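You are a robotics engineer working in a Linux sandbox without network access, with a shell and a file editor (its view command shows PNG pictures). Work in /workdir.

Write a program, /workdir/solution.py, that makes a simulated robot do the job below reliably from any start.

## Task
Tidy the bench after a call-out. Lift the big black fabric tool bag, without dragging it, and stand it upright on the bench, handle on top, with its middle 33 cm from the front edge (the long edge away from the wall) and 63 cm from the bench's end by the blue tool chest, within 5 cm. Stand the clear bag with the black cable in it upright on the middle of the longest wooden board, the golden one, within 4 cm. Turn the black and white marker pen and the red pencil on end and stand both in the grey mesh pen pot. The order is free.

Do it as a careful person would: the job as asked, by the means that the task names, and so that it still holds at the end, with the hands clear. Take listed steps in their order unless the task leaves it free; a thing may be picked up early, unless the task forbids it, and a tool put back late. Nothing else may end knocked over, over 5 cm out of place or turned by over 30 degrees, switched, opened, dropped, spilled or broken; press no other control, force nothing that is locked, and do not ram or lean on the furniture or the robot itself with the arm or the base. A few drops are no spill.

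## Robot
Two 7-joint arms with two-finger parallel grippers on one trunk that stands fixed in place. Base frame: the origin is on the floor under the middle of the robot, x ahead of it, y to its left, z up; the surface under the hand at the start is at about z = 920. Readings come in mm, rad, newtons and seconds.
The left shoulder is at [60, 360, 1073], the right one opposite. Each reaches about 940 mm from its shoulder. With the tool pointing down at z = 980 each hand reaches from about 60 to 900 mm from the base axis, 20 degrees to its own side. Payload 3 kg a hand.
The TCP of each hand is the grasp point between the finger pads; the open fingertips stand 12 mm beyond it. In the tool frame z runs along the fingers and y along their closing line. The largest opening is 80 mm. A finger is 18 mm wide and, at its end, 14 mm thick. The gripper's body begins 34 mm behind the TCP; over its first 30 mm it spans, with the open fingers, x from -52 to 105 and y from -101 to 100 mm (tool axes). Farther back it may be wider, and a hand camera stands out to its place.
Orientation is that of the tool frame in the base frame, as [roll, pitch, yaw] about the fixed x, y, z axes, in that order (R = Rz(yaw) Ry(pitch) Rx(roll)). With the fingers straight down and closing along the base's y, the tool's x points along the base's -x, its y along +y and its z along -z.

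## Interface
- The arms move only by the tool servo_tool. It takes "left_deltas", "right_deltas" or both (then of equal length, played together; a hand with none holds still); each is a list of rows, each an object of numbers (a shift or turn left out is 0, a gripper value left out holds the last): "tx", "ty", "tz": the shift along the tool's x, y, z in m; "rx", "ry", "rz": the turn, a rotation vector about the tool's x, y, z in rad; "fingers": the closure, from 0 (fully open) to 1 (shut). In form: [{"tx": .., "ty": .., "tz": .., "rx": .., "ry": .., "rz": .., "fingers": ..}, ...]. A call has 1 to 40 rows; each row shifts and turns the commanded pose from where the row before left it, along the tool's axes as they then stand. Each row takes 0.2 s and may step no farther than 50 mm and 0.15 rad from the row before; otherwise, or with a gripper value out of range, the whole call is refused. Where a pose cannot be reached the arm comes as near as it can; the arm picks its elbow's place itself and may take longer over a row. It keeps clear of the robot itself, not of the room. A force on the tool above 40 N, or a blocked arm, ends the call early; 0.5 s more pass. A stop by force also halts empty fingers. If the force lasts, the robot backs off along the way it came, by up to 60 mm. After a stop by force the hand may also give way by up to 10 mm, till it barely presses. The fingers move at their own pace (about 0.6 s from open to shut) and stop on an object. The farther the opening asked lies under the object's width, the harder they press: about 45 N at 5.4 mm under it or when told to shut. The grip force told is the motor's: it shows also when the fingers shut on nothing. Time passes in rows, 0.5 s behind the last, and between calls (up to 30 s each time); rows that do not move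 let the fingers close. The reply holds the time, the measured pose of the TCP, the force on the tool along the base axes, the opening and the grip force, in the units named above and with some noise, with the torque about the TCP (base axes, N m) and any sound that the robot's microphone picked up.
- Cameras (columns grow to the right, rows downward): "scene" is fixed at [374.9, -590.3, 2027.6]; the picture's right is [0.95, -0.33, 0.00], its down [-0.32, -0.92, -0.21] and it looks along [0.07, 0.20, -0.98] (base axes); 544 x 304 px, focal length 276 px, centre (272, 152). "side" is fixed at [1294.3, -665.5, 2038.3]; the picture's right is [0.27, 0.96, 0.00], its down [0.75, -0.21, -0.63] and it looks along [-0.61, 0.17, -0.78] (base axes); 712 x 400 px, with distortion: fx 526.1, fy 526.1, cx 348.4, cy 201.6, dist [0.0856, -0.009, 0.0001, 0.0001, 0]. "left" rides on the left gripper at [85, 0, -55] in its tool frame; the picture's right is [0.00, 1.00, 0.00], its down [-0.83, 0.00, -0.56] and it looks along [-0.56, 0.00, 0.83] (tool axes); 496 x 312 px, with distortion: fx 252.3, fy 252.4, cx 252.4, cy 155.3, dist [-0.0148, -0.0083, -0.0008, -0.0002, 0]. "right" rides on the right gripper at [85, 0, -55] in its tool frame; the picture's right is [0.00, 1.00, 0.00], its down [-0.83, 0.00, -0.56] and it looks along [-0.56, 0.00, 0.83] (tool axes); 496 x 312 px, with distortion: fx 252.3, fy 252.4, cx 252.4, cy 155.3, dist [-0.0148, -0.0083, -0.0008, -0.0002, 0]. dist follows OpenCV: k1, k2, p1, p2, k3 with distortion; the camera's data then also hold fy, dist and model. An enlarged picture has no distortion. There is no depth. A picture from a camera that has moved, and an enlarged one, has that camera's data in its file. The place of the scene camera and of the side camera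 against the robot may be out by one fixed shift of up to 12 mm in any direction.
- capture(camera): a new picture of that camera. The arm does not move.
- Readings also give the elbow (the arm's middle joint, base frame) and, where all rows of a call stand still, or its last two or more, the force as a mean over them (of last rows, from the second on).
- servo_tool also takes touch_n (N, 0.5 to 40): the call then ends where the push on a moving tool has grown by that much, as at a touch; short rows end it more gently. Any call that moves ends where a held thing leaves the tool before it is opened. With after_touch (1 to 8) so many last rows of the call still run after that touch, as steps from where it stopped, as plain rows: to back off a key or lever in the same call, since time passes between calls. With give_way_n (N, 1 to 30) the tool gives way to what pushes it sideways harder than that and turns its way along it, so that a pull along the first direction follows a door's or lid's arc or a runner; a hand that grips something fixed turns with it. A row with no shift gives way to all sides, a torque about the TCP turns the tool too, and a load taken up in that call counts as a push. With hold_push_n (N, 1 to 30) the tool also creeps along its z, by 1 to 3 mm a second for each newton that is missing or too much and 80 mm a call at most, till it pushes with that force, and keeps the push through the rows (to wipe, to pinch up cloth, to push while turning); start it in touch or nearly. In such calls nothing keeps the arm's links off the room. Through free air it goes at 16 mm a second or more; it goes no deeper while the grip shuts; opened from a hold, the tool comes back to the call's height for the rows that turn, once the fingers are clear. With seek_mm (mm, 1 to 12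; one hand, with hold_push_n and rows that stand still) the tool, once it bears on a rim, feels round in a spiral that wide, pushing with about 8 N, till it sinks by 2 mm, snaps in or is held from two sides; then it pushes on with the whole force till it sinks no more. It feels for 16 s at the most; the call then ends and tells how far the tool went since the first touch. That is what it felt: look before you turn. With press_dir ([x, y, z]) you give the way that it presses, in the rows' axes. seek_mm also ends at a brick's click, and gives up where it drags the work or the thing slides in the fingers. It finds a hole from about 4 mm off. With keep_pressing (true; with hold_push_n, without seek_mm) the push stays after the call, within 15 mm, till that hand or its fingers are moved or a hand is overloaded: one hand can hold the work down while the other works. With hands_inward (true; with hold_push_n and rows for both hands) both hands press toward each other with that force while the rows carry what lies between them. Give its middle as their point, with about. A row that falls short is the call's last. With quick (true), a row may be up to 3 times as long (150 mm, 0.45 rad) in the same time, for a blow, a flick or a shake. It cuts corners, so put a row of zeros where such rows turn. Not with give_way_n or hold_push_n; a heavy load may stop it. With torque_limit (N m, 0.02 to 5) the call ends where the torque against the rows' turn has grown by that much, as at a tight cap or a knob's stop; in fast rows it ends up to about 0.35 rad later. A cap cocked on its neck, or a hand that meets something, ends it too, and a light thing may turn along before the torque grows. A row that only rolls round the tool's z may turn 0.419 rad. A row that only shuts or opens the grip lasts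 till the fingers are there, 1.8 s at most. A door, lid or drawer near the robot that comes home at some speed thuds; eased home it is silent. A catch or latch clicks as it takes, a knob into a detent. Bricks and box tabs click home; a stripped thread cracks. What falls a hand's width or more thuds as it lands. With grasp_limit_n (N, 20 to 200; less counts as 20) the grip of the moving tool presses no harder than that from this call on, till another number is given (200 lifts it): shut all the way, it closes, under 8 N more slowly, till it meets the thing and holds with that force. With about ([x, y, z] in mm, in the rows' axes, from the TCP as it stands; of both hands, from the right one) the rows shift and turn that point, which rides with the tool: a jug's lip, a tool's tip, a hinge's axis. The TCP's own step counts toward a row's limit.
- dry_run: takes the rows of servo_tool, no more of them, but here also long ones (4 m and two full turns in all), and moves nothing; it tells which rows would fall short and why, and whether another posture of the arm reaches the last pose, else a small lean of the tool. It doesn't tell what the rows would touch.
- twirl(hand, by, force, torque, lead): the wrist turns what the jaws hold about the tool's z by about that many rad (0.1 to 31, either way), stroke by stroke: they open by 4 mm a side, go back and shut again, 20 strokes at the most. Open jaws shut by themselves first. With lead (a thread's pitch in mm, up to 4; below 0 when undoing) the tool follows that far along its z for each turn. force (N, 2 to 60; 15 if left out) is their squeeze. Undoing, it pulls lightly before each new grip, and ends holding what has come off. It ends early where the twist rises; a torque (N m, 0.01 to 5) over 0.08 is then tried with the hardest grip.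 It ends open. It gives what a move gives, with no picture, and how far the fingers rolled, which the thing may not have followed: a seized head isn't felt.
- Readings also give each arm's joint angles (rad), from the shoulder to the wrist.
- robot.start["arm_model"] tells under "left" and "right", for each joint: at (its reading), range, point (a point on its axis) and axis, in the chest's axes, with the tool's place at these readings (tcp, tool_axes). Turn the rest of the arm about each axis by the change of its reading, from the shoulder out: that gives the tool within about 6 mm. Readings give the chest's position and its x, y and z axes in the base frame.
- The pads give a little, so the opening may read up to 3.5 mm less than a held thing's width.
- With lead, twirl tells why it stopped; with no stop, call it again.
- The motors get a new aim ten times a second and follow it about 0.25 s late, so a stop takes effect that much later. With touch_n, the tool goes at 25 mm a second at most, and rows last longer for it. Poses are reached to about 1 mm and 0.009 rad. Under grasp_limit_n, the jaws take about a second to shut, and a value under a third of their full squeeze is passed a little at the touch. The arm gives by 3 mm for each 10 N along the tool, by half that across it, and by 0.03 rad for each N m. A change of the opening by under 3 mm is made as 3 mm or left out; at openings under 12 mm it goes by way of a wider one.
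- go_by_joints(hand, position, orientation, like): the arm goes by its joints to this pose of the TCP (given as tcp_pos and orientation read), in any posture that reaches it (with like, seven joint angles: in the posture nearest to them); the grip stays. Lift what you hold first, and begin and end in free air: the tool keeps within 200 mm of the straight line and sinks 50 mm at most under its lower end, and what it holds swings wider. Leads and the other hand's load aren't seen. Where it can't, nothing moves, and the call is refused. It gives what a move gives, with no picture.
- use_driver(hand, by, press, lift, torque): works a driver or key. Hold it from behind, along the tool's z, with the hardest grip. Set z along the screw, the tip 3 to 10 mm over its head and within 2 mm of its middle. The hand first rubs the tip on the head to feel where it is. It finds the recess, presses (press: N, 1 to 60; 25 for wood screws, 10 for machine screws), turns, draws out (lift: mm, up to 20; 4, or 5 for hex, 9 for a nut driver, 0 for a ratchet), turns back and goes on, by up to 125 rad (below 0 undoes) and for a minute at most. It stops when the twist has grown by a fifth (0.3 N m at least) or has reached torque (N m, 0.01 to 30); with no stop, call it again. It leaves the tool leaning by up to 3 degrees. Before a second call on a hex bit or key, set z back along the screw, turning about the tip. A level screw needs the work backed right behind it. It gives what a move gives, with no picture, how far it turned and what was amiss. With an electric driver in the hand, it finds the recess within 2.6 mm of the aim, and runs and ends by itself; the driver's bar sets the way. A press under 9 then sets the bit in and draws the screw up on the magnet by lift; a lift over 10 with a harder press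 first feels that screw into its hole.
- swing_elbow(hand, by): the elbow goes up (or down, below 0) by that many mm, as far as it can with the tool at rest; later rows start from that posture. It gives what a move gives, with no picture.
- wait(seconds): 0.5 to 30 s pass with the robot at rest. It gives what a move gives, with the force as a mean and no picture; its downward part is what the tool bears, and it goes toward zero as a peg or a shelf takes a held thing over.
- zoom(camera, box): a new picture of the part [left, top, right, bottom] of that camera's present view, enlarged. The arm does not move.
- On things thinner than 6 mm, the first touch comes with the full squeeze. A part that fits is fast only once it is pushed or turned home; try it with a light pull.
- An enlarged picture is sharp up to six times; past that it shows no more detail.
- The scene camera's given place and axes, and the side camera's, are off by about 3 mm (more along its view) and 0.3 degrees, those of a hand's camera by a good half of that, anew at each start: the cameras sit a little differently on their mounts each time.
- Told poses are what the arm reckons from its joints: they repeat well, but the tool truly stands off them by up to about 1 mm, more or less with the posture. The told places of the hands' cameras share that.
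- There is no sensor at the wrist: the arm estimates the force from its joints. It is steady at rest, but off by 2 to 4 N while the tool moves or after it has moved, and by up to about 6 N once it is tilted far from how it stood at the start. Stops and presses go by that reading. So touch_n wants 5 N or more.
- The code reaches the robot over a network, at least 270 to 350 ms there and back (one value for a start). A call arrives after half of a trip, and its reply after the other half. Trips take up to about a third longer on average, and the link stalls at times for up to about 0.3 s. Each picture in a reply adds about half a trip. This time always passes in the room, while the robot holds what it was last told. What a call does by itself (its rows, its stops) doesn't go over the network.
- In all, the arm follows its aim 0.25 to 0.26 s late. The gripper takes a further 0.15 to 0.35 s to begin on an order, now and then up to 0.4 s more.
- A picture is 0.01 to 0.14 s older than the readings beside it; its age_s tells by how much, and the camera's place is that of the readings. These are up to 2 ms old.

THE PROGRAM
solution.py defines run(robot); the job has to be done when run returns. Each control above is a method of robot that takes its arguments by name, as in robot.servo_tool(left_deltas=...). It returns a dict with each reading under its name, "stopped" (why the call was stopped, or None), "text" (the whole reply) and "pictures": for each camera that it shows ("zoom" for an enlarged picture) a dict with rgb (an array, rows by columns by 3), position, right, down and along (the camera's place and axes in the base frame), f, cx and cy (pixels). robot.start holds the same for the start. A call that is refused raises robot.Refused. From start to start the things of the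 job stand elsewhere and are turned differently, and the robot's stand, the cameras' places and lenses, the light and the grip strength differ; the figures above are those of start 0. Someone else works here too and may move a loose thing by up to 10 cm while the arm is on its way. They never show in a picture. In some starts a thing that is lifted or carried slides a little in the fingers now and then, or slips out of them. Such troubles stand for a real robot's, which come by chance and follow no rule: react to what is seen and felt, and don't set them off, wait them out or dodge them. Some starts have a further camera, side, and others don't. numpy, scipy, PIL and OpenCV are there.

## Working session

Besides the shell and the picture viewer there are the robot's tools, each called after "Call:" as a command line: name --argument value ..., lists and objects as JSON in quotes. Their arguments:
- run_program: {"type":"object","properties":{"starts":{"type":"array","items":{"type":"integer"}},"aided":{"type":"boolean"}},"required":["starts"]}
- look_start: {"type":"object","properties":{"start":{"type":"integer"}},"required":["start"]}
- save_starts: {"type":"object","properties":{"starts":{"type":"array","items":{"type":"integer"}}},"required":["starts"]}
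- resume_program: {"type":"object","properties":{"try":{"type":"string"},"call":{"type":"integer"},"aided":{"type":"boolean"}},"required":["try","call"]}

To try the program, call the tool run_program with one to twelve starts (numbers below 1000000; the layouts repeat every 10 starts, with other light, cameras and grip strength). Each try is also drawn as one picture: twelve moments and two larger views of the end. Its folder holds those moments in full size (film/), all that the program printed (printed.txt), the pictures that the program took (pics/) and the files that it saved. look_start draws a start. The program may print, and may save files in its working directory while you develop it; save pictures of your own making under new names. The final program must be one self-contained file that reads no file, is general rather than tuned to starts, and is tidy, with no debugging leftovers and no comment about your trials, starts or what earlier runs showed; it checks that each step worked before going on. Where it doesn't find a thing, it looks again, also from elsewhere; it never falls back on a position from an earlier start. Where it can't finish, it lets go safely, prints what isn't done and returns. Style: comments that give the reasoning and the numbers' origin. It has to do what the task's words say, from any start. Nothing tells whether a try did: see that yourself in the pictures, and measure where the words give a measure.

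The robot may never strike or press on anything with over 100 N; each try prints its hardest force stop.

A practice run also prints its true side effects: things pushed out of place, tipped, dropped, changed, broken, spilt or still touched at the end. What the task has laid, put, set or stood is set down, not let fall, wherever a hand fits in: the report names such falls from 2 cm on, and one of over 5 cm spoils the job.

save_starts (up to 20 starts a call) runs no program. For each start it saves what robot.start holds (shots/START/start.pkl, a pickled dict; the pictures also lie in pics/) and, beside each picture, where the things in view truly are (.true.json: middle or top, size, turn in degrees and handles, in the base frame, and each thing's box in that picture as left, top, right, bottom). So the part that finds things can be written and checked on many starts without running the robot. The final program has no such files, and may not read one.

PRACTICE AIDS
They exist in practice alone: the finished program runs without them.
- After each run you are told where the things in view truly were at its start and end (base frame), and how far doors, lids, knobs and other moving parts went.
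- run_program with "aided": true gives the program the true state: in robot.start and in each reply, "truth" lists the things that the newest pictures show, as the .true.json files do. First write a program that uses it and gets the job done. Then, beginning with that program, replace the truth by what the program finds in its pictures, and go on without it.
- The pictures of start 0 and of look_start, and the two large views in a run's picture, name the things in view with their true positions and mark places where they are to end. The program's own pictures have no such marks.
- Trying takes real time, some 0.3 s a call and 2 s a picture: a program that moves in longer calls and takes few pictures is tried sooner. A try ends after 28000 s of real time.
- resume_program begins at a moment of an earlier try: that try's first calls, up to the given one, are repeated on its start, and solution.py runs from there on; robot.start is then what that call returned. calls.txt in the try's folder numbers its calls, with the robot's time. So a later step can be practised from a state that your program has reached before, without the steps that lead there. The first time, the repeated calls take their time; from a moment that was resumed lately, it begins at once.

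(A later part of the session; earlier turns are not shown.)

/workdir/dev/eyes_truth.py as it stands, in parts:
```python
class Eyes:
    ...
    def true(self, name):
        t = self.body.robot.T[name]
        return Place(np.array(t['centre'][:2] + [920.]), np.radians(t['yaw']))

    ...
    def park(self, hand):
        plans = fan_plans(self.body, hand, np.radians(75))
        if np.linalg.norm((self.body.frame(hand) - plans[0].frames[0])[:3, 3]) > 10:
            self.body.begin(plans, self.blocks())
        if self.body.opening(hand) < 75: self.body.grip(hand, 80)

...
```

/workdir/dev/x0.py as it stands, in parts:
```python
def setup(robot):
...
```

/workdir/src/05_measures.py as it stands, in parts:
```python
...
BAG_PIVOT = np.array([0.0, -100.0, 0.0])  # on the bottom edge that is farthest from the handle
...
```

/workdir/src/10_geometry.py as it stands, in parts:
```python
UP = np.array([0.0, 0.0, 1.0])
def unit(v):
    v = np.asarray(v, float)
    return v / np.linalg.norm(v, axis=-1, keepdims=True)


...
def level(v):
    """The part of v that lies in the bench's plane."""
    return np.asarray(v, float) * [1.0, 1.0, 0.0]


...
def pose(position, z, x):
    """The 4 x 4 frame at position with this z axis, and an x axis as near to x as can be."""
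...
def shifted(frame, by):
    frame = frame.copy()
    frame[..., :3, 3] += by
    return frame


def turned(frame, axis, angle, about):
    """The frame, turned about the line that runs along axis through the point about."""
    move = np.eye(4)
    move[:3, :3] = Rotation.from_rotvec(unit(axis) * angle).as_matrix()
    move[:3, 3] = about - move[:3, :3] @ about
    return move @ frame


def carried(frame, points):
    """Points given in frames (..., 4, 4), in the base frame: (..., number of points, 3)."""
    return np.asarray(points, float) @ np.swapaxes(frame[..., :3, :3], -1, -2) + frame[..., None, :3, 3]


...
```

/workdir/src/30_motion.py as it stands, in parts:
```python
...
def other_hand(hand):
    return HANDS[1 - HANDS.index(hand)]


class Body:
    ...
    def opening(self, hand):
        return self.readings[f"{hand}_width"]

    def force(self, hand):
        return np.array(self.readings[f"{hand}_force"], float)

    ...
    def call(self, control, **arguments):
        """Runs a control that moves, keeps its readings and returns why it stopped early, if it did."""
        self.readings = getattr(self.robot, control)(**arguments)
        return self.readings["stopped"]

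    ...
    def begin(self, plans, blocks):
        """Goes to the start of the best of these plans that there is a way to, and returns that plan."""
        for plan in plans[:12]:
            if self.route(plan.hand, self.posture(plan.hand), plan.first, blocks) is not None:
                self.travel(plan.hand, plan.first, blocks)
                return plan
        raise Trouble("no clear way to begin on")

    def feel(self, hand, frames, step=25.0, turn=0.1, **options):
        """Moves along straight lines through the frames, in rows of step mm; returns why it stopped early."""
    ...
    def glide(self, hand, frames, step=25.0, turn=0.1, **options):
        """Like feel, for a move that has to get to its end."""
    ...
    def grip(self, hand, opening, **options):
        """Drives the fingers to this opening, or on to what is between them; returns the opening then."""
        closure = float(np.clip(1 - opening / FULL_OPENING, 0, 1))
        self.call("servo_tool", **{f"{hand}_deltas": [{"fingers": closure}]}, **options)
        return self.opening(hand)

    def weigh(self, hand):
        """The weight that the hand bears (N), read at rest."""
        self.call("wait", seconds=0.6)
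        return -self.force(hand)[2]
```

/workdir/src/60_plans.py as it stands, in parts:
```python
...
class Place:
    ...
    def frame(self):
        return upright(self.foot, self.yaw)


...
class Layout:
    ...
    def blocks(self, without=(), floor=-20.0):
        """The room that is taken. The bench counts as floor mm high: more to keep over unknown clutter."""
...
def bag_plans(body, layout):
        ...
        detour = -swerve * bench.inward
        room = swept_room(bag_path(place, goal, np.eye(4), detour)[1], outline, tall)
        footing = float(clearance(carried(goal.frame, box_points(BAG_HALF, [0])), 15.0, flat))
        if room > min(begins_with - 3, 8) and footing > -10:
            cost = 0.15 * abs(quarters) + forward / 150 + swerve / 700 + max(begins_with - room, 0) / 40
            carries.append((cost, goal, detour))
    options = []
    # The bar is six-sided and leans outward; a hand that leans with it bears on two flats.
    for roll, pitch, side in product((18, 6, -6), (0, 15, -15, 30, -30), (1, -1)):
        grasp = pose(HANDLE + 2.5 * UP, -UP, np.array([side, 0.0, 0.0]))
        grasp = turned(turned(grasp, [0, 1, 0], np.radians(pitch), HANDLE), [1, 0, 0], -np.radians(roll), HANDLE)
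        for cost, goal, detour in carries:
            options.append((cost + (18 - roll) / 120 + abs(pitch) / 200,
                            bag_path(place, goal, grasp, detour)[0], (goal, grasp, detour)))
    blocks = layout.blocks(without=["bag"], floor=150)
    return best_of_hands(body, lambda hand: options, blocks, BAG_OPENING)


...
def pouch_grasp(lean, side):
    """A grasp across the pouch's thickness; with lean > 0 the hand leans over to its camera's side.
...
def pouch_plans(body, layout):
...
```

```bash
cd /workdir && cat src/70_job.py dev/eyes_truth.py dev/wrap.py build.py exp.py
```

```text
class Job:
    """The four steps, each of which may be tried again from whatever state it finds."""

    def __init__(self, robot):
        self.body, self.layout = Body(robot), Layout()
        self.eyes = Eyes(self.body, self.layout)

    def hover(self, name, planner, floor):
        """Goes to the best plan's first frame over a thing, till the thing is still where that plan has it."""
        for _ in range(4):
            plans = planner()
            if not plans:
                raise Trouble(f"no way to handle the {name} was found")
            self.eyes.park(other_hand(plans[0].hand))
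            plan = self.body.begin([each for each in plans if each.hand == plans[0].hand], self.layout.blocks(floor=floor))
            if self.eyes.glance(plan.hand, name):
                return plan
        raise Trouble(f"the {name} does not stay in its place")

    def move_bag(self):
        body, layout = self.body, self.layout
        self.eyes.inspect("bag")
        plan = self.hover("bag", lambda: bag_plans(body, layout), 150)
        hand, (goal, grasp, detour) = plan.hand, plan.detail
        place = layout.places["bag"]
        goal = Place(goal.foot, place.yaw + wrap(goal.yaw - place.yaw, 4 * np.pi))
        hover, hold, *lifting, midway, over, tipped, half, flat, away = bag_path(place, goal, grasp, detour)[0]
        body.grip(hand, BAG_OPENING)
        body.glide(hand, [hover, shifted(hold, -30 * hold[:3, 2])])
        body.glide(hand, [hold], step=4, touch_n=10)
        width = body.grip(hand, 0, grasp_limit_n=200)
        print("handle", width)
        if abs(width - HANDLE_THICKNESS) > 5:
            raise Trouble(f"the fingers shut to {width:.0f} mm, which is not the handle")
        tare = body.weigh(hand)
        self.eyes.snap(hand, "bag gripped")
        body.glide(hand, lifting, step=8, turn=0.035)
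        print("weight", body.weigh(hand), tare, body.opening(hand))
        body.glide(hand, [midway, over], step=12, turn=0.05)
        print("weight", body.weigh(hand), tare, body.opening(hand))
        self.eyes.snap(hand, "bag over")
        body.glide(hand, [tipped, half, flat], step=5, turn=0.03)
        print("weight", body.weigh(hand), tare, body.opening(hand))
        body.grip(hand, BAG_OPENING)
        layout.places["bag"] = goal
        print("weight", body.weigh(hand), tare, body.opening(hand))
        body.glide(hand, [shifted(flat, -25 * flat[:3, 2])], step=5, touch_n=8)
        body.glide(hand, [away], step=15)
        self.eyes.snap(hand, "bag left")

    def move_pouch(self):
        body, layout = self.body, self.layout
        self.eyes.inspect("pouch")
        plan = self.hover("pouch", lambda: pouch_plans(body, layout), 120)
        hand, (goal, grasp, detour) = plan.hand, plan.detail
        place = layout.places["pouch"]
        goal = Place(goal.foot, place.yaw + wrap(goal.yaw - place.yaw))
        hover, near, hold, lifted, midway, over, down, away = pouch_path(place, goal, grasp, detour)[0]
        body.grip(hand, FULL_OPENING)
        body.glide(hand, [near])
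        self.eyes.snap(hand, "pouch near")
        body.glide(hand, [hold], step=4, touch_n=6)
        width = body.grip(hand, 0, grasp_limit_n=200)
        print("pouch", width)
        if not 50 < width < 77:
            raise Trouble(f"the fingers shut to {width:.0f} mm, which is not the pouch")
        self.eyes.snap(hand, "pouch gripped")
        body.glide(hand, [lifted], step=8)
        self.eyes.snap(hand, "pouch lifted")
        body.glide(hand, [midway, over], step=15, turn=0.06)
        self.eyes.snap(hand, "pouch over")
        print("pouch", body.opening(hand))
        print(bool(body.feel(hand, [shifted(down, -6 * UP)], step=1.5, touch_n=5)), body.frame(hand)[2, 3] - down[2, 3], body.force(hand))
        body.grip(hand, FULL_OPENING)
        layout.places["pouch"] = goal
        body.glide(hand, [away], step=12)
        self.eyes.snap(hand, "pouch left")

    def pot_pen(self, name):
        body, layout = self.body, self.layout
        self.eyes.inspect("pot")
        plan = self.hover(name, lambda: pen_plans(body, layout, name), 100)
        hand, (end, grasp) = plan.hand, plan.detail
        lying = layout.places[name]
        hover, hold, lifted = pen_pick_path(Place(lying.foot, lying.yaw + end * np.pi), grasp)
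        body.grip(hand, PEN_OPENING[name])
        body.glide(hand, [hover, shifted(hold, 35 * UP)])
        self.eyes.snap(hand, name + " near")
        print(bool(body.feel(hand, [hold], step=2.5, touch_n=8)), body.frame(hand)[2, 3] - hold[2, 3], body.force(hand))
        width = body.grip(hand, 0, grasp_limit_n=200)
        print(name, width)
        if abs(width - 2 * PENS[name][1] + 0.5) > 4.5:
            raise Trouble(f"the fingers shut to {width:.0f} mm, which is not the {name}")
        body.glide(hand, [lifted], step=15)
        del layout.places[name]
        self.eyes.snap(hand, name + " lifted")
        length, radius = PENS[name]
        in_tool = np.linalg.inv(grasp)
        body.load[hand] = np.column_stack([carried(in_tool, [(x, 0, radius) for x in np.linspace(-length / 2, length / 2, 6)]),
                                           np.full(6, radius + 5)])
        for _ in range(4):
            plan = body.begin(pen_stand_plans(body, layout, name, hand, grasp), layout.blocks(floor=60))
            if self.eyes.glance(hand, "pot"):
                break
        yaw = plan.detail[0]
        look, above, inside, away, up = pen_stand_path(name, layout.places["pot"], grasp, yaw, pen_spot(name, layout, yaw)[0])
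        body.glide(hand, [above])
        self.eyes.snap(hand, name + " above")
        body.glide(hand, [shifted(inside, 60 * UP)], step=5, touch_n=6)
        self.eyes.snap(hand, name + " half in")
        body.glide(hand, [shifted(inside, 12 * UP)], step=5, touch_n=6)
        print(bool(body.feel(hand, [shifted(inside, -5 * UP)], step=1.5, touch_n=5)), body.frame(hand)[2, 3] - inside[2, 3], body.force(hand))
        self.eyes.snap(hand, name + " in")
        body.grip(hand, PEN_OPENING[name])
        body.load[hand] = np.empty((0, 4))
        pen = body.frame(hand) @ in_tool
        layout.potted[name] = tuple(carried(pen, [(length / 2, 0, radius), (-length / 2, 0, radius)]))
        body.glide(hand, [away, up], step=15)
        self.eyes.inspect("potted")

    def let_go(self):
        for hand in HANDS:
            frame = self.body.frame(hand)
            self.body.load[hand] = np.empty((0, 4))
            if frame[2, 3] < BENCH_Z + 350:
                self.body.grip(hand, FULL_OPENING)
                self.body.feel(hand, [shifted(frame, 100 * UP)])

    def run(self):
        self.eyes.survey()
        for step in (self.move_bag, self.move_pouch, lambda: self.pot_pen("marker"), lambda: self.pot_pen("pencil")):
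            for attempt in range(3):
                try:
                    step()
                    break
                except Trouble as trouble:
                    print("TROUBLE", trouble)
                    for hand in HANDS:
                        self.eyes.snap(hand, "trouble")
                    self.let_go()
                    self.eyes.survey()
        self.eyes.survey()


def run(robot):
    Job(robot).run()
class Eyes:
    def __init__(self, body, layout):
        self.body, self.layout = body, layout
        self.parked = {}

    def snap(self, camera, tag):
        self.body.robot.tag = tag
        return self.body.robot.capture(camera=camera)

    def true(self, name):
        t = self.body.robot.T[name]
        return Place(np.array(t['centre'][:2] + [920.]), np.radians(t['yaw']))

    def sync(self, name):
        old = self.layout.places.get(name); new = self.true(name)
        self.layout.places[name] = new
        if old is None: return False
        new.yaw = old.yaw + wrap(new.yaw - old.yaw)
        return gap(old.foot, new.foot) < 15 and abs(new.yaw - old.yaw) < 0.15

    def blocks(self):
        return self.layout.blocks(floor=150 if self.layout.places else 280)

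    def park(self, hand):
        plans = fan_plans(self.body, hand, np.radians(75))
        if np.linalg.norm((self.body.frame(hand) - plans[0].frames[0])[:3, 3]) > 10:
            self.body.begin(plans, self.blocks())
        if self.body.opening(hand) < 75: self.body.grip(hand, 80)

    def survey(self):
        for hand in sorted(HANDS, key=lambda h: -abs(self.body.frame(h)[1, 3])): self.park(hand)
        for c in ('scene', 'side'):
            if c in self.body.robot.start['pictures']:
                p = self.snap(c, 'survey')['pictures'][c]; h, w = p['rgb'].shape[:2]
                if c == 'scene':
                    for i, j in product((0, 1), (0, 1)):
                        self.body.robot.zoom(camera=c, box=[i * w // 2, j * h // 2, (i + 1) * w // 2, (j + 1) * h // 2])
        for hand in HANDS:
            self.snap(hand, 'survey')
            for a in (25, -25):
                self.body.begin(fan_plans(self.body, hand, np.radians(a)), self.blocks())
                self.snap(hand, 'survey')
            self.park(hand)
        b = self.body.robot.T['bench wing top']; a = np.radians(b['yaw'] + 90); ex = heading(a); ey = np.cross(UP, ex)
        self.layout.bench = Bench(np.array(b['top']) - 485 * ex + 630 * ey, ex, -ey)
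        for n in ('bag', 'pouch', 'board', 'pot', 'marker', 'pencil'):
            if n not in self.layout.potted: self.sync(n)

    def glance(self, hand, name):
        self.snap(hand, 'glance ' + name)
        return self.sync(name)

    def inspect(self, name):
        body, layout = self.body, self.layout
        if name == 'pot': return self.sync('pot')
        place = layout.places['pot' if name == 'potted' else name]
        height, tilt, distance, count = dict(bag=(170, 50, 380, 3), pouch=(110, 40, 300, 2), potted=(70, 30, 300, 2))[name]
        sides = [place.yaw + k * np.pi / 2 for k in range(4)] if name == 'bag' else list(np.radians(np.arange(0, 360, 30)))
        for k in range(count):
            plans = view_plans(body, layout, HANDS, place.foot + height * UP, [(0.0, s) for s in sides], np.radians(tilt), distance)
            if not plans: break
            self.park(other_hand(plans[0].hand))
            plan = body.begin([p for p in plans if p.hand == plans[0].hand], self.blocks())
            self.snap(plan.hand, 'inspect ' + name)
            sides = [s for s in sides if abs(wrap(s - plan.detail)) > 1.2]
        if name != 'potted': self.sync(name)
        else:
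            for n in layout.potted: print('potted', n, body.robot.T[n])
import pickle, time, traceback
_NAMES={'packed tool bag':'bag','bagged cable':'pouch','oak sign board':'board','pen pot':'pot','marker pen':'marker','pencil':'pencil'}
class Spy:
    """Dev only: logs truth changes and picture metadata."""
    def __init__(s, robot):
        s.r=robot; s.start=robot.start; s.Refused=robot.Refused; s.T={}; s.n=0; s.tag='start'; s.pics=[]; s.rd=robot.start; s.calls=[]; s.last={}
        s.note(robot.start,'start')
    def note(s, rep, what):
        t=rep.get('truth') or []; t=t['things'] if isinstance(t,dict) else t
        for k in t: s.T[_NAMES.get(k['name'],k['name'])]=k
        if 'left_tcp_pos' in rep: s.rd=rep
        for n,k in s.T.items():
            if 'centre' not in k or n=='pine offcut': continue
            v=np.array(k['centre']); o=s.last.get(n)
            if o is not None and (np.linalg.norm(v-o[0])>4 or abs(k.get('tilt',0)-o[2])>4):
                d=min(np.linalg.norm(np.array(s.rd[h+'_tcp_pos'])-v) for h in HANDS)
                held=any(s.rd[h+'_gripper_force']>5 and s.rd[h+'_width']>2 and np.linalg.norm(np.array(s.rd[h+'_tcp_pos'])-v)<160 for h in HANDS)
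                if not held: print(f"  ~ call {s.n} {what}: {n} moved {np.round(v-o[0])} to {k['centre']} yaw {o[1]}->{k.get('yaw')} tilt {k.get('tilt')} hand dist {d:.0f} t={s.rd['t']}")
            s.last[n]=(v,k.get('yaw'),k.get('tilt',0))
        rd={k:v for k,v in s.rd.items() if k not in('pictures','truth','text','arm_model')}
        s.calls.append((s.n,what,rep.get('stopped'),rd,dict(s.T)))
        for c,p in (rep.get('pictures') or {}).items():
            s.pics.append(dict(call=s.n,camera=c,tag=s.tag,meta={k:v for k,v in p.items() if k!='rgb'},png=cv2.imencode('.png',p['rgb'])[1],truth=dict(s.T),readings=rd))
        if rep.get('stopped'): print(f"  ! call {s.n} {what} stopped: {rep['stopped'][:90]}")
        txt=rep.get('text','')
        for w in ('thud','sound','click','heard'):
            if w in txt.lower() and what!='start': print(f"  ! call {s.n} text:",[l for l in txt.split('\n') if w in l.lower()]); break
    def __getattr__(s, name):
        f=getattr(s.r,name)
        def g(**kw):
            try: rep=f(**kw)
            except s.Refused as e: print('  ! refused',name,e,kw if name=='go_by_joints' else ''); raise
            if name=='go_by_joints' and np.abs(np.array(rep[kw['hand']+'_joint angles'])-kw['like']).max()>0.15: print('  ! posture differs',np.round(kw['like'],2),rep[kw['hand']+'_joint angles'])
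            s.n+=1; s.note(rep,name+(' '+kw['camera'] if 'camera' in kw else '')); return rep
        return g
_run=run
def run(robot):
    spy=Spy(robot); t0=time.time()
    try: _run(spy)
    except Exception: print(traceback.format_exc())
    finally:
        pickle.dump(dict(pics=spy.pics,calls=spy.calls,start={k:v for k,v in robot.start.items() if k not in('pictures',)}),open('log.pkl','wb'))
        T=spy.T
        if 'bench wing top' in T:
            b=T['bench wing top']; ex=heading(np.radians(b['yaw']+90)); g=np.array(b['top'])-155*ex
            print('END bag off',round(gap(T['bag']['centre'],g)),'tilt',T['bag']['tilt'],'| pouch off',round(gap(T['pouch']['centre'],T['board']['centre'])),'tilt',T['pouch']['tilt'],T['pouch']['foot_top_z'],
                  *[f"| {n} off {gap(T[n]['centre'],T['pot']['centre']):.0f} tilt {T[n]['tilt']} z {T[n]['foot_top_z']}" for n in PENS],'| calls',spy.n,'pics',len(spy.pics),'t',spy.rd['t'],'real',round(time.time()-t0))
"""build.py final | spy | truth"""
import sys,glob
mode=sys.argv[1]; parts=[]
for f in sorted(glob.glob('/workdir/src/*.py')):
    if mode=='truth' and f.split('/')[-1][0] in '45': continue
    if mode=='truth' and '70_job' in f: parts.append(open('/workdir/dev/eyes_truth.py').read())
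    if mode=='truth' and '68_' in f: continue
    parts.append(open(f).read())
if mode!='final': parts.append(open('/workdir/dev/wrap.py').read())
text='\n\n\n'.join(p.strip('\n') for p in parts)+'\n'
text=text.replace('Rotation\n\n\nHANDS','Rotation\n\nHANDS')
open('/workdir/solution.py','w').write(text); compile(text,'solution.py','exec'); print(len(text.split('\n')),'lines')
"""exp.py file : builds solution.py from the truth build with Job.run replaced by the experiment in file"""
import sys,subprocess
subprocess.run(['python','build.py',sys.argv[2] if len(sys.argv)>2 else 'truth'])
s=open('solution.py').read()
s=s.replace("_run=run\n",open(sys.argv[1]).read()+"\n_run=experiment\n"); open('solution.py','w').write(s); compile(s,'s','exec')
```

```bash
cd /workdir && cat dev/x0.py dev/x3.py lg.py lv.py geo.py offline.py; ls runs
```

```text
def setup(robot):
    job=Job(robot); e=job.eyes
    for hand in sorted(HANDS, key=lambda h: -abs(job.body.frame(h)[1, 3])): e.park(hand)
    robot.capture(camera='scene')
    b = robot.T['bench wing top']; a = np.radians(b['yaw'] + 90); ex = heading(a); ey = np.cross(UP, ex)
    job.layout.bench = Bench(np.array(b['top']) - 485 * ex + 630 * ey, ex, -ey)
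    for n in ('bag', 'pouch', 'board', 'pot', 'marker', 'pencil'): e.sync(n)
    return job
def setup(robot):
    job=Job(robot); e=job.eyes
    for hand in sorted(HANDS, key=lambda h: -abs(job.body.frame(h)[1, 3])): e.park(hand)
    robot.capture(camera='scene')
    b = robot.T['bench wing top']; a = np.radians(b['yaw'] + 90); ex = heading(a); ey = np.cross(UP, ex)
    job.layout.bench = Bench(np.array(b['top']) - 485 * ex + 630 * ey, ex, -ey)
    for n in ('bag', 'pouch', 'board', 'pot', 'marker', 'pencil'): e.sync(n)
    return job
def experiment(robot):
    job=setup(robot); body=job.body; L=job.layout
    plan=body.begin(bag_plans(body,L),L.blocks(floor=150)); h=plan.hand; side=np.sign(plan.detail[1][0,0])
    def st(tag):
        B=P0.frame; T=robot.T['bag']; 
        print(f"  {tag} w {body.opening(h)} F {(B[:3,:3].T@body.force(h)).round(0)} tcp {(np.linalg.inv(B)@body.frame(h))[1:3,3].round(1)} bag {(B[:3,:3].T@(np.array(T['centre'])-B[:3,3])).round(0)} {T['tilt']}")
    body.grip(h,40)
    for along,borne in ((0,15),(1,15),(0,11),(1,18)):
        P0=job.eyes.true('bag'); out=P0.frame[:3,1]
        grasp=pose([0,58.5,235],-UP,np.array([side,0,0.])); c=P0.frame@grasp
        print('cycle',along,borne)
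        body.glide(h,[shifted(c,-30*c[:3,2]),c],step=10)
        body.grip(h,0,grasp_limit_n=200); st('grip')
        fr=[]
        for th in np.radians([6,12,18]):
            b=turned(np.eye(4),[1,0,0],th,np.array([0,0,122.])); b=shifted(b,-carried(b,[BAG_PIVOT])[0,2]*UP)
            t=P0.frame@b@grasp
            if not along: t[:3,:3]=c[:3,:3]
            fr.append(t)
        body.glide(h,fr+[shifted(fr[-1],28*UP)],step=4,turn=0.03); st('lifted')
        body.weigh(h); st('waited')
        s=body.feel(h,[shifted(fr[-1],-15*UP)],step=1.0,touch_n=5); st('touch %s'%bool(s))
        body.weigh(h); st('waited')
        r=np.array([0,158.5,235.]); top=body.frame(h)
        ths=np.radians(np.arange(18,-1,-2.))
        for a,b in zip(ths,ths[1:]):
            d=P0.frame[:3,:3]@(Rotation.from_rotvec([b,0,0]).apply(r)-Rotation.from_rotvec([a,0,0]).apply(r))
            d=d-UP*np.clip(0.2*(-body.force(h)[2]-borne),-3,3)
            f=body.frame(h)
            if along: f=turned(f,P0.frame[:3,0],b-a,f[:3,3])
            if body.feel(h,[shifted(f,d)],step=4): break
            st('roll %d'%np.degrees(b))
        for k in range(5):
            w=-body.force(h)[2]
            if w<3: break
            body.feel(h,[shifted(body.frame(h),-0.2*w*UP)],step=2); st('unload')
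        body.grip(h,40); st('open')
        s=body.feel(h,[shifted(body.frame(h),30*UP)],step=5,touch_n=8); st('away %s'%bool(s))
        if s: return
    body.glide(h,[shifted(body.frame(h),60*UP)])
    L.places['bag']=job.eyes.true('bag')
    P=pouch_plans(body,L); job.eyes.park(other_hand(P[0].hand)); plan=body.begin([p for p in P if p.hand==P[0].hand],L.blocks(floor=120)); h=plan.hand; side=np.sign(plan.detail[1][0,0])
    for lean,dz,lim in ((15,0,200),(15,0,20),(0,0,200),(0,0,20),(15,-10,200),(0,-10,200),(30,0,200),(15,8,200),(15,0,200)):
        if robot.T['pouch']['tilt']>20: break
        P0=job.eyes.true('pouch'); c=shifted(P0.frame@pouch_grasp(np.radians(lean),side),dz*UP)
        body.grip(h,80); body.glide(h,[shifted(c,-45*c[:3,2]),c],step=10)
        w=body.grip(h,0,grasp_limit_n=lim); o=[lean,dz,lim,w,body.readings[h+'_gripper_force']]
        for z in (4,10,20,30):
            s=body.feel(h,[shifted(c,z*UP)],step=5); o.append((z,body.opening(h),robot.T['pouch']['foot_top_z'][0],robot.T['pouch']['tilt']))
            if s: break
        else:
            body.call('wait',seconds=4); o.append(('wait',body.opening(h),robot.T['pouch']['foot_top_z'][0],robot.T['pouch']['tilt']))
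            body.feel(h,[shifted(c,-3*UP)],step=2,touch_n=5)
        print(*o); body.grip(h,80); body.glide(h,[shifted(c,-45*c[:3,2])],step=10)
import pickle,sys,numpy as np
L=pickle.load(open(f'runs/{sys.argv[1]}/log.pkl','rb')); a,b=int(sys.argv[2]),int(sys.argv[3]); h=sys.argv[4]; names=sys.argv[5:]
for n,w,st,rd,T in L['calls']:
    if a<=n<=b:
        print(n,w,rd['t'],rd[h+'_tcp_pos'],np.round(np.degrees(rd[h+'_orientation'])),'F',rd[h+'_force'],'T',rd[h+'_wrist_torque'],'w',rd[h+'_width'],rd[h+'_gripper_force'],*[(T[k].get('centre'),T[k].get('yaw'),T[k].get('tilt'),T[k].get('foot_top_z')) for k in names if k in T],'STOP' if st else '')
"""lv.py run cols width gamma sel...   (sel: call number, a-b range, or tag substring)"""
import pickle,sys,numpy as np,cv2
def pics(run):
    L=pickle.load(open(f'/workdir/runs/{run}/log.pkl','rb'))
    for p in L['pics']: p['rgb']=cv2.imdecode(p['png'],1)
    return L['pics']
def tile(ims,cols,w,out='/workdir/v/a.png'):
    R=[]
    for a,label in ims:
        a=cv2.resize(np.ascontiguousarray(a),(w,int(a.shape[0]*w/a.shape[1])),interpolation=cv2.INTER_AREA if w<a.shape[1] else cv2.INTER_CUBIC)
        if a.ndim==2: a=np.dstack([a]*3)
        cv2.putText(a,label,(3,12),0,0.45,(0,255,0),1); R.append(a)
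    h=max(a.shape[0] for a in R); rows=-(-len(R)//cols); W=np.zeros((rows*h,cols*w,3),np.uint8)
    for i,a in enumerate(R): W[i//cols*h:i//cols*h+a.shape[0],i%cols*w:(i%cols+1)*w]=a
    cv2.imwrite(out,W[...,::-1])
if __name__=='__main__':
    ims=[]
    for run in sys.argv[1].split(','):
      for p in pics(run):
        for s in sys.argv[5:]:
            if s[0].isdigit():
                a,*b=map(int,s.split('-')); ok=a<=p['call']<=(b[0] if b else a)
            else: ok=s in p['tag']
            if ok: ims.append(((255*(p['rgb']/255.)**float(sys.argv[4])).astype(np.uint8),f"{run[-7:]} {p['call']} {p['camera']} {p['tag']}")); break
    tile(ims,int(sys.argv[2]),int(sys.argv[3]))
import numpy as np, cv2, pickle, json
def project(p, X):
    X=np.asarray(X,float); d=X-np.asarray(p['position'])
    z=d@np.asarray(p['along']); x=d@np.asarray(p['right'])/z; y=d@np.asarray(p['down'])/z
    if p.get('dist') is not None:
        k1,k2,p1,p2,k3=p['dist']; r2=np.minimum(x*x+y*y,2.0); g=1+k1*r2+k2*r2*r2+k3*r2**3
        x,y=x*g+2*p1*x*y+p2*(r2+2*x*x), y*g+p1*(r2+2*y*y)+2*p2*x*y
    u=p['f']*x+p['cx']; v=p.get('fy',p['f'])*y+p['cy']
    u=np.where(z>0,u,-1e5)
    return np.stack([u,v],-1)
def ortho(p,origin,ex,ey,nx,ny,res,z,off=0.0):
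    i,j=np.meshgrid(np.arange(nx),np.arange(ny))
    X=np.asarray(origin)[None,None,:2]+res*(i[...,None]*np.asarray(ex)[:2]+j[...,None]*np.asarray(ey)[:2])
    X=np.concatenate([X,np.full(X.shape[:2]+(1,),z)],-1)
    uv=(project(p,X)-off).astype(np.float32)
    return cv2.remap(p['rgb'],uv[...,0],uv[...,1],cv2.INTER_LINEAR)
def load(s):
    d=pickle.load(open(f'/workdir/shots/{s}/start.pkl','rb'))
    T={}
    for c in d['pictures']:
        for t in json.load(open(f'/workdir/shots/{s}/pics/000_{c}.true.json'))['things']: T[t['name']]=t
    return d,T
def benchframe(T):
    b=T['bench wing top']; a=np.radians(b['yaw']+90)
    ex=np.array([np.cos(a),np.sin(a)]); ey=np.array([-ex[1],ex[0]])
    return np.array(b['top'][:2]),ex,ey
def plane(p,o,ex,ey,nx,ny,res,off=0.0):
    i,j=np.meshgrid(np.arange(nx),np.arange(ny))
    X=np.asarray(o,float)+res*(i[...,None]*np.asarray(ex)+j[...,None]*np.asarray(ey))
    uv=(project(p,X)-off).astype(np.float32)
    return cv2.remap(p['rgb'],uv[...,0],uv[...,1],cv2.INTER_CUBIC)
def loadpic(f):
    p=json.load(open(f[:-4]+'.json')); p['rgb']=cv2.imread(f)[...,::-1].copy(); return p
def frame(t):
    a=np.radians(t['yaw']); return np.array(t['centre'][:2]+[920.]),np.array([np.cos(a),np.sin(a),0]),np.array([-np.sin(a),np.cos(a),0])
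def gam(a,g=0.55): return (255*(a/255.)**g).astype(np.uint8)
def grid(im,x0,y0,res,step=20,flip=False):
    im=im.copy(); h,w=im.shape[:2]
    for v in range(-400,401,step):
        u=int(round((v-x0)/res))
        if 0<=u<w:
            cv2.line(im,(u,0),(u,6),(0,255,0),1)
            if v%(2*step)==0: cv2.putText(im,str(v),(u-10,18),0,0.35,(0,255,0),1)
        r=int(round((y0-v)/res))
        if 0<=r<h:
            cv2.line(im,(0,r),(6,r),(0,255,0),1)
            if v%(2*step)==0: cv2.putText(im,str(v),(8,r+4),0,0.35,(0,255,0),1)
        for v2 in range(-400,401,step):
            r=int(round((y0-v2)/res))
            if 0<=u<w and 0<=r<h: im[r,u]=(0,255,255)
    return im
import pickle,time,glob,sys
from geo import load,benchframe
exec(''.join(open(f).read()+'\n\n' for f in sorted(glob.glob('/workdir/src/*.py'))))
NAMES={'packed tool bag':'bag','bagged cable':'pouch','oak sign board':'board','pen pot':'pot','marker pen':'marker','pencil':'pencil'}
class Fake:
    class Refused(Exception): pass
    def __init__(s,d): s.start=dict(d)
def true_layout(T):
    L=Layout(); c,ex,ey=benchframe(T)
    L.bench=Bench(np.append(c-485*ex+630*ey,920.),np.append(ex,0),-np.append(ey,0))
    for k,n in NAMES.items(): L.places[n]=Place(np.array(T[k]['centre'][:2]+[920.]),np.radians(T[k]['yaw']))
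    return L
def parked(b):
    for h,sg in zip(HANDS,(1,-1)):
        a=b.arms[h]; q,ok=a.solve(b.posture(h)[None],pose([170,sg*640,1400],-UP,-heading(sg*1.0))[None],40,0.2)
        b.readings[h+'_joint angles']=q[0]
002_start0
003_start0
004_start0
005_start0
006_start0
006_start1
007_start0
007_start11
007_start2
007_start3
007_start4
007_start5
008_start0
009_start0
010_start11
```

```bash
cd /workdir && python - <<'E'
import re
s=open('src/60_plans.py').read()
s=s.replace("for roll, pitch, side in product((18, 6, -6),","for roll, pitch, side in product((0,),").replace("cost + (18 - roll) / 120 +","cost +")
open('src/60_plans.py','w').write(s)
E
cat dev/x0.py > dev/x4.py; cat >> dev/x4.py <<'E'
def experiment(robot):
    job=setup(robot); body=job.body; L=job.layout
    plan=body.begin(bag_plans(body,L),L.blocks(floor=150)); h=plan.hand; side=np.sign(plan.detail[1][0,0])
    def st(tag):
        B=P0.frame; T=robot.T['bag']; 
        print(f"  {tag} w {body.opening(h)} F {(B[:3,:3].T@(body.force(h)-tare)).round(0)} tcp {(np.linalg.inv(B)@body.frame(h))[1:3,3].round(1)} bag {(B[:3,:3].T@(np.array(T['centre'])-B[:3,3])).round(0)} {T['tilt']}")
    body.grip(h,44)
    for along,gain in ((0,0.5),(1,0.5)):
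        P0=job.eyes.true('bag'); out=P0.frame[:3,1]
        grasp=pose([0,58.5,235],-UP,np.array([side,0,0.])); c=P0.frame@grasp
        print('cycle',along,gain)
        body.glide(h,[shifted(c,-30*c[:3,2]),c],step=10); tare=body.force(h)*0
        body.grip(h,0,grasp_limit_n=200); st('grip')
        fr=[]
        for th in np.radians([6,12,18]):
            b=turned(np.eye(4),[1,0,0],th,np.array([0,0,122.])); b=shifted(b,-carried(b,[BAG_PIVOT])[0,2]*UP)
            t=P0.frame@b@grasp
            if not along: t[:3,:3]=c[:3,:3]
            fr.append(t)
        body.glide(h,fr+[shifted(fr[-1],28*UP)],step=4,turn=0.03); st('lifted')
        body.weigh(h); st('waited')
        s=body.feel(h,[shifted(fr[-1],-15*UP)],step=1.0,touch_n=5); st('touch %s'%bool(s))
        y0=body.frame(h)[:3,3]@out
        for k in range(16):
            f=body.frame(h); z=f[2,3]-920
            if z<237 or f[:3,3]@out-y0>105: break
            reach=np.sqrt(max(295**2-z*z,90**2)); t=unit(z*out-reach*UP)
            d=8*t-UP*np.clip(0.2*(-body.force(h)[2]-13),-3,3)+out*np.clip(gain*(body.force(h)@out),-3,3)
            if along: f=turned(f,P0.frame[:3,0],-min(0.03,np.arccos(-f[2,2])),f[:3,3])
            if body.feel(h,[shifted(f,d)],step=4): break
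            st('roll %d'%k)
        for k in range(6):
            F=body.force(h); w=-F[2]
            if w<3 and abs(F@out)<4: break
            body.feel(h,[shifted(body.frame(h),-0.2*w*UP+0.3*(F@out)*out)],step=2); st('unload')
        body.grip(h,54); st('open')
        s=body.feel(h,[shifted(body.frame(h),30*UP)],step=5,touch_n=8); st('away %s'%bool(s))
        if s:
            body.grip(h,70); body.feel(h,[shifted(body.frame(h),5*unit(level(body.force(h))))]); body.feel(h,[shifted(body.frame(h),30*UP)],step=5,touch_n=8); st('away2')
        body.grip(h,44)
    body.glide(h,[shifted(body.frame(h),60*UP)])
    L.places['bag']=job.eyes.true('bag')
    P=pouch_plans(body,L); job.eyes.park(other_hand(P[0].hand)); plan=body.begin([p for p in P if p.hand==P[0].hand],L.blocks(floor=120)); h=plan.hand; side=np.sign(plan.detail[1][0,0])
    for lean,dz,lim in ((15,0,200),(15,0,20),(0,0,200),(0,0,20),(15,-10,200),(0,-10,200),(30,0,200),(15,8,200),(15,0,200)):
        if robot.T['pouch']['tilt']>20: break
        P0=job.eyes.true('pouch'); c=shifted(P0.frame@pouch_grasp(np.radians(lean),side),dz*UP)
        body.grip(h,80); body.feel(h,[shifted(c,-45*c[:3,2]),c],step=10)
        w=body.grip(h,0,grasp_limit_n=lim); o=[lean,dz,lim,w,body.readings[h+'_gripper_force']]
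        for z in (4,10,20,30):
            s=body.feel(h,[shifted(c,z*UP)],step=5); o.append((z,body.opening(h),robot.T['pouch']['foot_top_z'][0],robot.T['pouch']['tilt']))
            if s: break
        else:
            body.call('wait',seconds=4); o.append(('wait',body.opening(h),robot.T['pouch']['foot_top_z'][0],robot.T['pouch']['tilt']))
            body.feel(h,[shifted(c,-3*UP)],step=2,touch_n=5)
        print(*o); body.grip(h,80); body.feel(h,[shifted(c,-45*c[:3,2])],step=10)
E
python exp.py dev/x4.py
```

```text
1019 lines
```

Call:
run_program --starts '[11]' --aided true

```text
start 11: the program ran to its end; ended at 279 s after 143 calls; force stops 0; side effects: none; picture: runs/011_start11/film.png
truly, at the start (base frame, mm): packed tool bag middle [497.0, 347.0, 1042.0], turned -93.0 degrees; bench wing top top [720.0, 480.0, 920.0], turned -90.0 degrees; bagged cable middle [621.0, 71.0, 1020.0], turned -178.0 degrees; oak sign board middle [790.0, 170.0, 929.0], turned -90.0 degrees; marker pen middle [405.0, -65.0, 929.0], turned -10.0 degrees; pen pot middle [443.0, 98.0, 969.0], turned -4.0 degrees; pencil middle [301.0, 418.0, 924.0], turned 72.0 degrees; sponge middle [575.0, 715.0, 936.0]; bench brush middle [685.0, 740.0, 959.0], turned -88.0 degrees; spare collet middle [710.0, -80.0, 929.0], turned -90.0 degrees; maple plaque middle [790.0, 480.0, 929.0], turned -90.0 degrees
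truly, at the end (base frame, mm): packed tool bag middle [616.0, 344.0, 1042.0], turned -91.0 degrees; bench wing top top [720.0, 480.0, 920.0], turned -90.0 degrees; bagged cable middle [626.0, 23.0, 1020.0], turned -179.0 degrees; oak sign board middle [801.0, 168.0, 929.0], turned -93.0 degrees; marker pen middle [405.0, -65.0, 929.0], turned -10.0 degrees; pen pot middle [443.0, 98.0, 969.0], turned -4.0 degrees; pencil middle [301.0, 418.0, 924.0], turned 72.0 degrees; spare collet middle [710.0, -80.0, 929.0], turned -90.0 degrees; straight router bit middle [790.0, -75.0, 955.0], turned -90.0 degrees; v groove router bit middle [820.0, -75.0, 953.0], turned -90.0 degrees; cutter block middle [820.0, -75.0, 934.0], turned 0.0 degrees; ball nose router bit middle [850.0, -75.0, 952.0], turned -90.0 degrees; pine offcut middle [970.0, -25.0, 947.0], turned -105.0 degrees; pine offcut middle [970.0, -25.0, 929.0], turned -70.0 degrees
6.5
  ! call 63 servo_tool stopped: stopped in row 2 (left hand): the held thing left the tool; the commanded pose is now the 
15 0 200 64.8 39.3 (4, 63.0, 920.0, 0) (10, 57.0, 920.0, 0) (20, 0.0, 920.0, 0)
  ! call 74 servo_tool stopped: stopped in row 17 (left hand): the force on the tool changed by as much as was asked; the 
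15 0 20 64.8 16.7 (4, 64.8, 921.0, 0) (10, 64.8, 930.0, 1) (20, 64.8, 939.0, 0) (30, 64.8, 948.0, 1) ('wait', 64.8, 949.0, 1)
  ! call 85 servo_tool stopped: stopped in row 17 (left hand): the force on the tool changed by as much as was asked; the 
0 0 200 65.5 40.3 (4, 65.1, 922.0, 1) (10, 65.1, 930.0, 0) (20, 65.1, 940.0, 0) (30, 65.1, 950.0, 0) ('wait', 65.1, 949.0, 0)
  ! call 96 servo_tool stopped: stopped in row 17 (left hand): the force on the tool changed by as much as was asked; the 
0 0 20 65.5 18.4 (4, 65.5, 922.0, 1) (10, 65.5, 931.0, 0) (20, 65.5, 939.0, 0) (30, 65.5, 949.0, 0) ('wait', 65.5, 949.0, 0)
  ~ call 105 servo_tool: pouch moved [  2. -22.   0.] to [623.0, 44.0, 1020.0] yaw -179.0->-179.0 tilt 0 hand dist 118 t=209.6
  ! call 105 servo_tool stopped: stopped in row 3 (left hand): the held thing left the tool; the commanded pose is now the 
15 -10 200 71.0 40.3 (4, 69.3, 920.0, 0) (10, 63.7, 920.0, 0) (20, 59.1, 920.0, 0) (30, 0.0, 920.0, 0)
  ! call 116 servo_tool stopped: stopped in row 17 (left hand): the force on the tool changed by as much as was asked; the 
0 -10 200 71.4 40.3 (4, 71.4, 922.0, 0) (10, 71.4, 930.0, 0) (20, 71.4, 938.0, 1) (30, 71.4, 950.0, 0) ('wait', 71.4, 949.0, 0)
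  ! call 125 servo_tool stopped: stopped in row 3 (left hand): the held thing left the tool; the commanded pose is now the 
30 0 200 65.1 40.2 (4, 61.9, 920.0, 0) (10, 57.7, 920.0, 0) (20, 52.5, 920.0, 0) (30, 8.4, 920.0, 0)
  ! call 133 servo_tool stopped: stopped in row 2 (left hand): the held thing left the tool; the commanded pose is now the 
15 8 200 59.8 39.5 (4, 58.1, 920.0, 0) (10, 52.1, 920.0, 0) (20, 42.3, 920.0, 1)
  ~ call 141 servo_tool: pouch moved [  1. -23.   0.] to [626.0, 24.0, 1020.0] yaw -179.0->-179.0 tilt 0 hand dist 118 t=276.2
  ! call 141 servo_tool stopped: stopped in row 2 (left hand): the held thing left the tool; the commanded pose is now the 
15 0 200 64.8 40.1 (4, 61.9, 920.0, 0) (10, 58.8, 920.0, 0) (20, 0.0, 920.0, 0)
END bag off 145 tilt 0 | pouch off 227 tilt 0 [920.0, 1120.0] | marker off 167 tilt 0 z [920.0, 938.0] | pencil off 350 tilt 0 z [920.0, 928.0] | calls 143 pics 5 t 279.4 real 251
```

```bash
cd /workdir && head -70 runs/011_start11/printed.txt; tail -5 runs/011_start11/calls.txt; python lg.py 011_start11 56 64 left pouch
```

```text
cycle 0 0.5
  grip w 11.5 F [-1.  1.  0.] tcp [ 58.3 235.1] bag [  0.   0. 122.] 0
  lifted w 10.8 F [ -1.  -2. -24.] tcp [ 21.2 299. ] bag [ -0.   2. 172.] 19
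  waited w 10.8 F [ -1.  -2. -24.] tcp [ 21.3 298.9] bag [ -0.   3. 172.] 19
  ! call 11 servo_tool stopped: stopped in row 26 (left hand): the force on the tool changed by as much as was asked; the 
  touch True w 10.8 F [ -1.  -0. -20.] tcp [ 21.3 275.7] bag [ -0.   3. 148.] 19
  roll 0 w 10.5 F [  1.  -0. -17.] tcp [ 28.4 273.9] bag [ -0.   6. 147.] 18
  roll 1 w 10.5 F [  1.  -0. -12.] tcp [ 36.2 271.8] bag [  0.  11. 145.] 16
  roll 2 w 10.5 F [  0.   2. -10.] tcp [ 43.8 269.5] bag [  0.  15. 144.] 14
  roll 3 w 10.5 F [ 0. -0. -9.] tcp [ 50.9 267.3] bag [  0.  19. 142.] 13
  roll 4 w 10.5 F [-0.  1. -9.] tcp [ 58.4 264.5] bag [ -0.  23. 140.] 11
  roll 5 w 10.5 F [-2.  1. -9.] tcp [ 66.4 261.4] bag [ -0.  28. 138.] 10
  roll 6 w 10.5 F [ 0.  1. -8.] tcp [ 73.7 258.4] bag [  0.  32. 136.] 8
  roll 7 w 10.5 F [ -0.  -0. -10.] tcp [ 81.  255.4] bag [  0.  36. 134.] 7
  roll 8 w 10.5 F [-1.  1. -7.] tcp [ 88.  252.3] bag [ -0.  40. 132.] 5
  roll 9 w 10.5 F [-1.  2. -7.] tcp [ 95.1 248.8] bag [ -0.  44. 129.] 4
  roll 10 w 10.5 F [ 1.  0. -9.] tcp [102.2 245.5] bag [  0.  48. 127.] 2
  roll 11 w 10.5 F [ -2.  -0. -12.] tcp [109.3 242.4] bag [  0.  53. 125.] 1
  roll 12 w 10.5 F [-1.  1. -7.] tcp [116.4 239.1] bag [  0.  57. 123.] 0
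  roll 13 w 10.5 F [  0. -12.   1.] tcp [119.9 240.1] bag [ -0.  59. 124.] 1
  roll 14 w 10.5 F [ -0. -13.   6.] tcp [123.4 240.9] bag [ -0.  61. 126.] 2
  roll 15 w 10.5 F [ -1. -13.   9.] tcp [127.5 241.8] bag [ -0.  63. 128.] 3
  unload w 10.5 F [ -0. -10.   5.] tcp [123.9 241.1] bag [ -0.  62. 126.] 2
  unload w 10.8 F [ -0. -11.  -2.] tcp [120.9 239. ] bag [ -0.  61. 123.] 0
  unload w 10.5 F [-1.  5. -1.] tcp [122.3 238.1] bag [  1.  64. 122.] 0
  unload w 10.5 F [-1.  2.  0.] tcp [122.3 238.1] bag [  1.  64. 122.] 0
  open w 54.2 F [-0. -1.  1.] tcp [121.1 239.5] bag [ -0.  66. 122.] 0
  away False w 54.2 F [-1. -0.  1.] tcp [121.  259.9] bag [ -0.  66. 122.] 0
cycle 1 0.5
  grip w 10.8 F [-0.  0.  0.] tcp [ 58.8 235.1] bag [  0.   0. 122.] 0
  lifted w 10.8 F [ -2.  -1. -25.] tcp [ 20.8 300.6] bag [ -0.   5. 174.] 20
  waited w 10.8 F [ -2.  -1. -24.] tcp [ 20.7 300.7] bag [ -0.   5. 174.] 20
  ! call 39 servo_tool stopped: stopped in row 39 (left hand): the force on the tool changed by as much as was asked; the 
  touch True w 10.8 F [ -0.  -0. -21.] tcp [ 20.8 266.3] bag [ -1.   5. 139.] 20
  roll 0 w 10.8 F [ -2.   0. -16.] tcp [ 27.6 264.7] bag [ -1.   8. 138.] 18
  roll 1 w 10.8 F [ -3.  -1. -12.] tcp [ 34.9 262.9] bag [ -1.  11. 137.] 17
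  roll 2 w 10.8 F [-2.  1. -7.] tcp [ 42.  261.3] bag [ -2.  15. 136.] 15
  roll 3 w 10.8 F [-2.  1. -7.] tcp [ 50.1 259.6] bag [ -2.  19. 135.] 13
  roll 4 w 10.8 F [-2.  3. -3.] tcp [ 57.7 257.7] bag [ -2.  23. 134.] 12
  roll 5 w 10.8 F [-1.  2. -5.] tcp [ 66.3 255. ] bag [ -1.  28. 133.] 10
  roll 6 w 10.8 F [-1.  1. -6.] tcp [ 74.4 252.2] bag [ -1.  32. 131.] 8
  roll 7 w 10.8 F [-3.  2. -6.] tcp [ 81.5 249.6] bag [ -1.  36. 130.] 6
  roll 8 w 10.8 F [-2.  1. -7.] tcp [ 89.3 246.2] bag [ -1.  40. 128.] 5
  roll 9 w 10.8 F [-2.  0. -8.] tcp [ 96.7 243. ] bag [ -2.  44. 126.] 3
  roll 10 w 10.8 F [-2.  2. -7.] tcp [103.5 240.1] bag [ -2.  47. 125.] 1
  roll 11 w 10.8 F [-4. -5. -4.] tcp [109.6 236.4] bag [ -2.  51. 123.] 0
  unload w 10.8 F [-4. -1. -3.] tcp [109.4 236.4] bag [ -2.  51. 123.] 0
  ~ call 53 servo_tool: board moved [11. -2.  0.] to [801.0, 168.0, 929.0] yaw -90.0->-93.0 tilt 0 hand dist 314 t=105.4
  ~ call 53 servo_tool: maple plaque moved [16.  1.  0.] to [809.0, 481.0, 929.0] yaw -90.0->-89.0 tilt 0 hand dist 299 t=105.4
  open w 54.2 F [-0. -0.  1.] tcp [109.3 236.1] bag [ -2.  53. 122.] 0
  away False w 54.2 F [-0.  0.  0.] tcp [108.4 257.2] bag [ -2.  53. 122.] 0
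  ~ call 63 servo_tool: pouch moved [ 1. -8.  0.] to [622.0, 64.0, 1020.0] yaw -178.0->-178.0 tilt 0 hand dist 115 t=126.5
  ! call 63 servo_tool stopped: stopped in row 2 (left hand): the held thing left the tool; the commanded pose is now the 
15 0 200 64.8 39.3 (4, 63.0, 920.0, 0) (10, 57.0, 920.0, 0) (20, 0.0, 920.0, 0)
  ! call 74 servo_tool stopped: stopped in row 17 (left hand): the force on the tool changed by as much as was asked; the 
15 0 20 64.8 16.7 (4, 64.8, 921.0, 0) (10, 64.8, 930.0, 1) (20, 64.8, 939.0, 0) (30, 64.8, 948.0, 1) ('wait', 64.8, 949.0, 1)
  ! call 85 servo_tool stopped: stopped in row 17 (left hand): the force on the tool changed by as much as was asked; the 
0 0 200 65.5 40.3 (4, 65.1, 922.0, 1) (10, 65.1, 930.0, 0) (20, 65.1, 940.0, 0) (30, 65.1, 950.0, 0) ('wait', 65.1, 949.0, 0)
  ! call 96 servo_tool stopped: stopped in row 17 (left hand): the force on the tool changed by as much as was asked; the 
0 0 20 65.5 18.4 (4, 65.5, 922.0, 1) (10, 65.5, 931.0, 0) (20, 65.5, 939.0, 0) (30, 65.5, 949.0, 0) ('wait', 65.5, 949.0, 0)
  ~ call 105 servo_tool: pouch moved [  2. -22.   0.] to [623.0, 44.0, 1020.0] yaw -179.0->-179.0 tilt 0 hand dist 118 t=209.6
  ! call 105 servo_tool stopped: stopped in row 3 (left hand): the held thing left the tool; the commanded pose is now the 
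15 -10 200 71.0 40.3 (4, 69.3, 920.0, 0) (10, 63.7, 920.0, 0) (20, 59.1, 920.0, 0) (30, 0.0, 920.0, 0)
  ! call 116 servo_tool stopped: stopped in row 17 (left hand): the force on the tool changed by as much as was asked; the 
0 -10 200 71.4 40.3 (4, 71.4, 922.0, 0) (10, 71.4, 930.0, 0) (20, 71.4, 938.0, 1) (30, 71.4, 950.0, 0) ('wait', 71.4, 949.0, 0)
  ! call 125 servo_tool stopped: stopped in row 3 (left hand): the held thing left the tool; the commanded pose is now the 
30 0 200 65.1 40.2 (4, 61.9, 920.0, 0) (10, 57.7, 920.0, 0) (20, 52.5, 920.0, 0) (30, 8.4, 920.0, 0)
  ! call 133 servo_tool stopped: stopped in row 2 (left hand): the held thing left the tool; the commanded pose is now the 
15 8 200 59.8 39.5 (4, 58.1, 920.0, 0) (10, 52.1, 920.0, 0) (20, 42.3, 920.0, 1)
  ~ call 141 servo_tool: pouch moved [  1. -23.   0.] to [626.0, 24.0, 1020.0] yaw -179.0->-179.0 tilt 0 hand dist 118 t=276.2
139 271.8 s servo_tool
140 273.8 s servo_tool
141 276.2 s servo_tool
142 277.9 s servo_tool
143 279.4 s servo_tool
56 servo_tool 110.5 [671.7, 340.2, 1237.4] [180.   0. -92.] F [-0.7, 0.0, -0.8] T [0.06, -0.1, 0.06] w 44.1 0.0 ([621.0, 71.0, 1020.0], -178.0, 0, [920.0, 1120.0]) 
57 go_by_joints 114.4 [576.0, 69.4, 1204.8] [ 180.   11. -178.] F [-0.4, 0.1, 0.8] T [0.09, -0.1, 0.03] w 44.1 0.0 ([621.0, 71.0, 1020.0], -178.0, 0, [920.0, 1120.0]) 
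58 servo_tool 115.8 [576.0, 69.5, 1204.8] [ 180.   11. -178.] F [-1.0, 0.2, 1.1] T [0.11, -0.15, 0.05] w 80.1 0.1 ([621.0, 71.0, 1020.0], -178.0, 0, [920.0, 1120.0]) 
59 servo_tool 119.0 [626.8, 70.7, 1112.5] [ 180.   15. -178.] F [-1.3, 0.4, 2.0] T [0.01, -0.13, -0.04] w 80.1 0.1 ([621.0, 71.0, 1020.0], -178.0, 0, [920.0, 1120.0]) 
60 servo_tool 121.3 [626.5, 70.9, 1113.0] [ 180.   15. -178.] F [-0.8, 0.2, 0.9] T [0.01, -0.09, 0.02] w 64.8 39.3 ([621.0, 72.0, 1020.0], -178.0, 0, [920.0, 1120.0]) 
61 servo_tool 122.4 [626.7, 71.2, 1116.0] [ 180.   15. -178.] F [-0.4, -0.1, -1.1] T [0.05, -0.11, -0.01] w 63.0 32.8 ([621.0, 72.0, 1020.0], -178.0, 0, [920.0, 1120.0]) 
62 servo_tool 124.1 [627.0, 71.8, 1125.1] [-180.   15. -178.] F [-0.3, 0.6, 0.7] T [-0.02, -0.14, -0.15] w 57.0 38.2 ([621.0, 72.0, 1020.0], -178.0, 0, [920.0, 1120.0]) 
63 servo_tool 126.5 [626.1, 70.5, 1135.1] [ 180.   15. -178.] F [-1.0, 0.0, 1.6] T [0.03, -0.11, -0.02] w 0.0 28.9 ([622.0, 64.0, 1020.0], -178.0, 0, [920.0, 1120.0]) STOP
64 servo_tool 128.1 [626.1, 70.6, 1135.2] [ 180.   15. -178.] F [-0.7, -0.3, 1.1] T [0.06, -0.14, -0.02] w 80.1 0.2 ([622.0, 64.0, 1020.0], -178.0, 0, [920.0, 1120.0]) 
```

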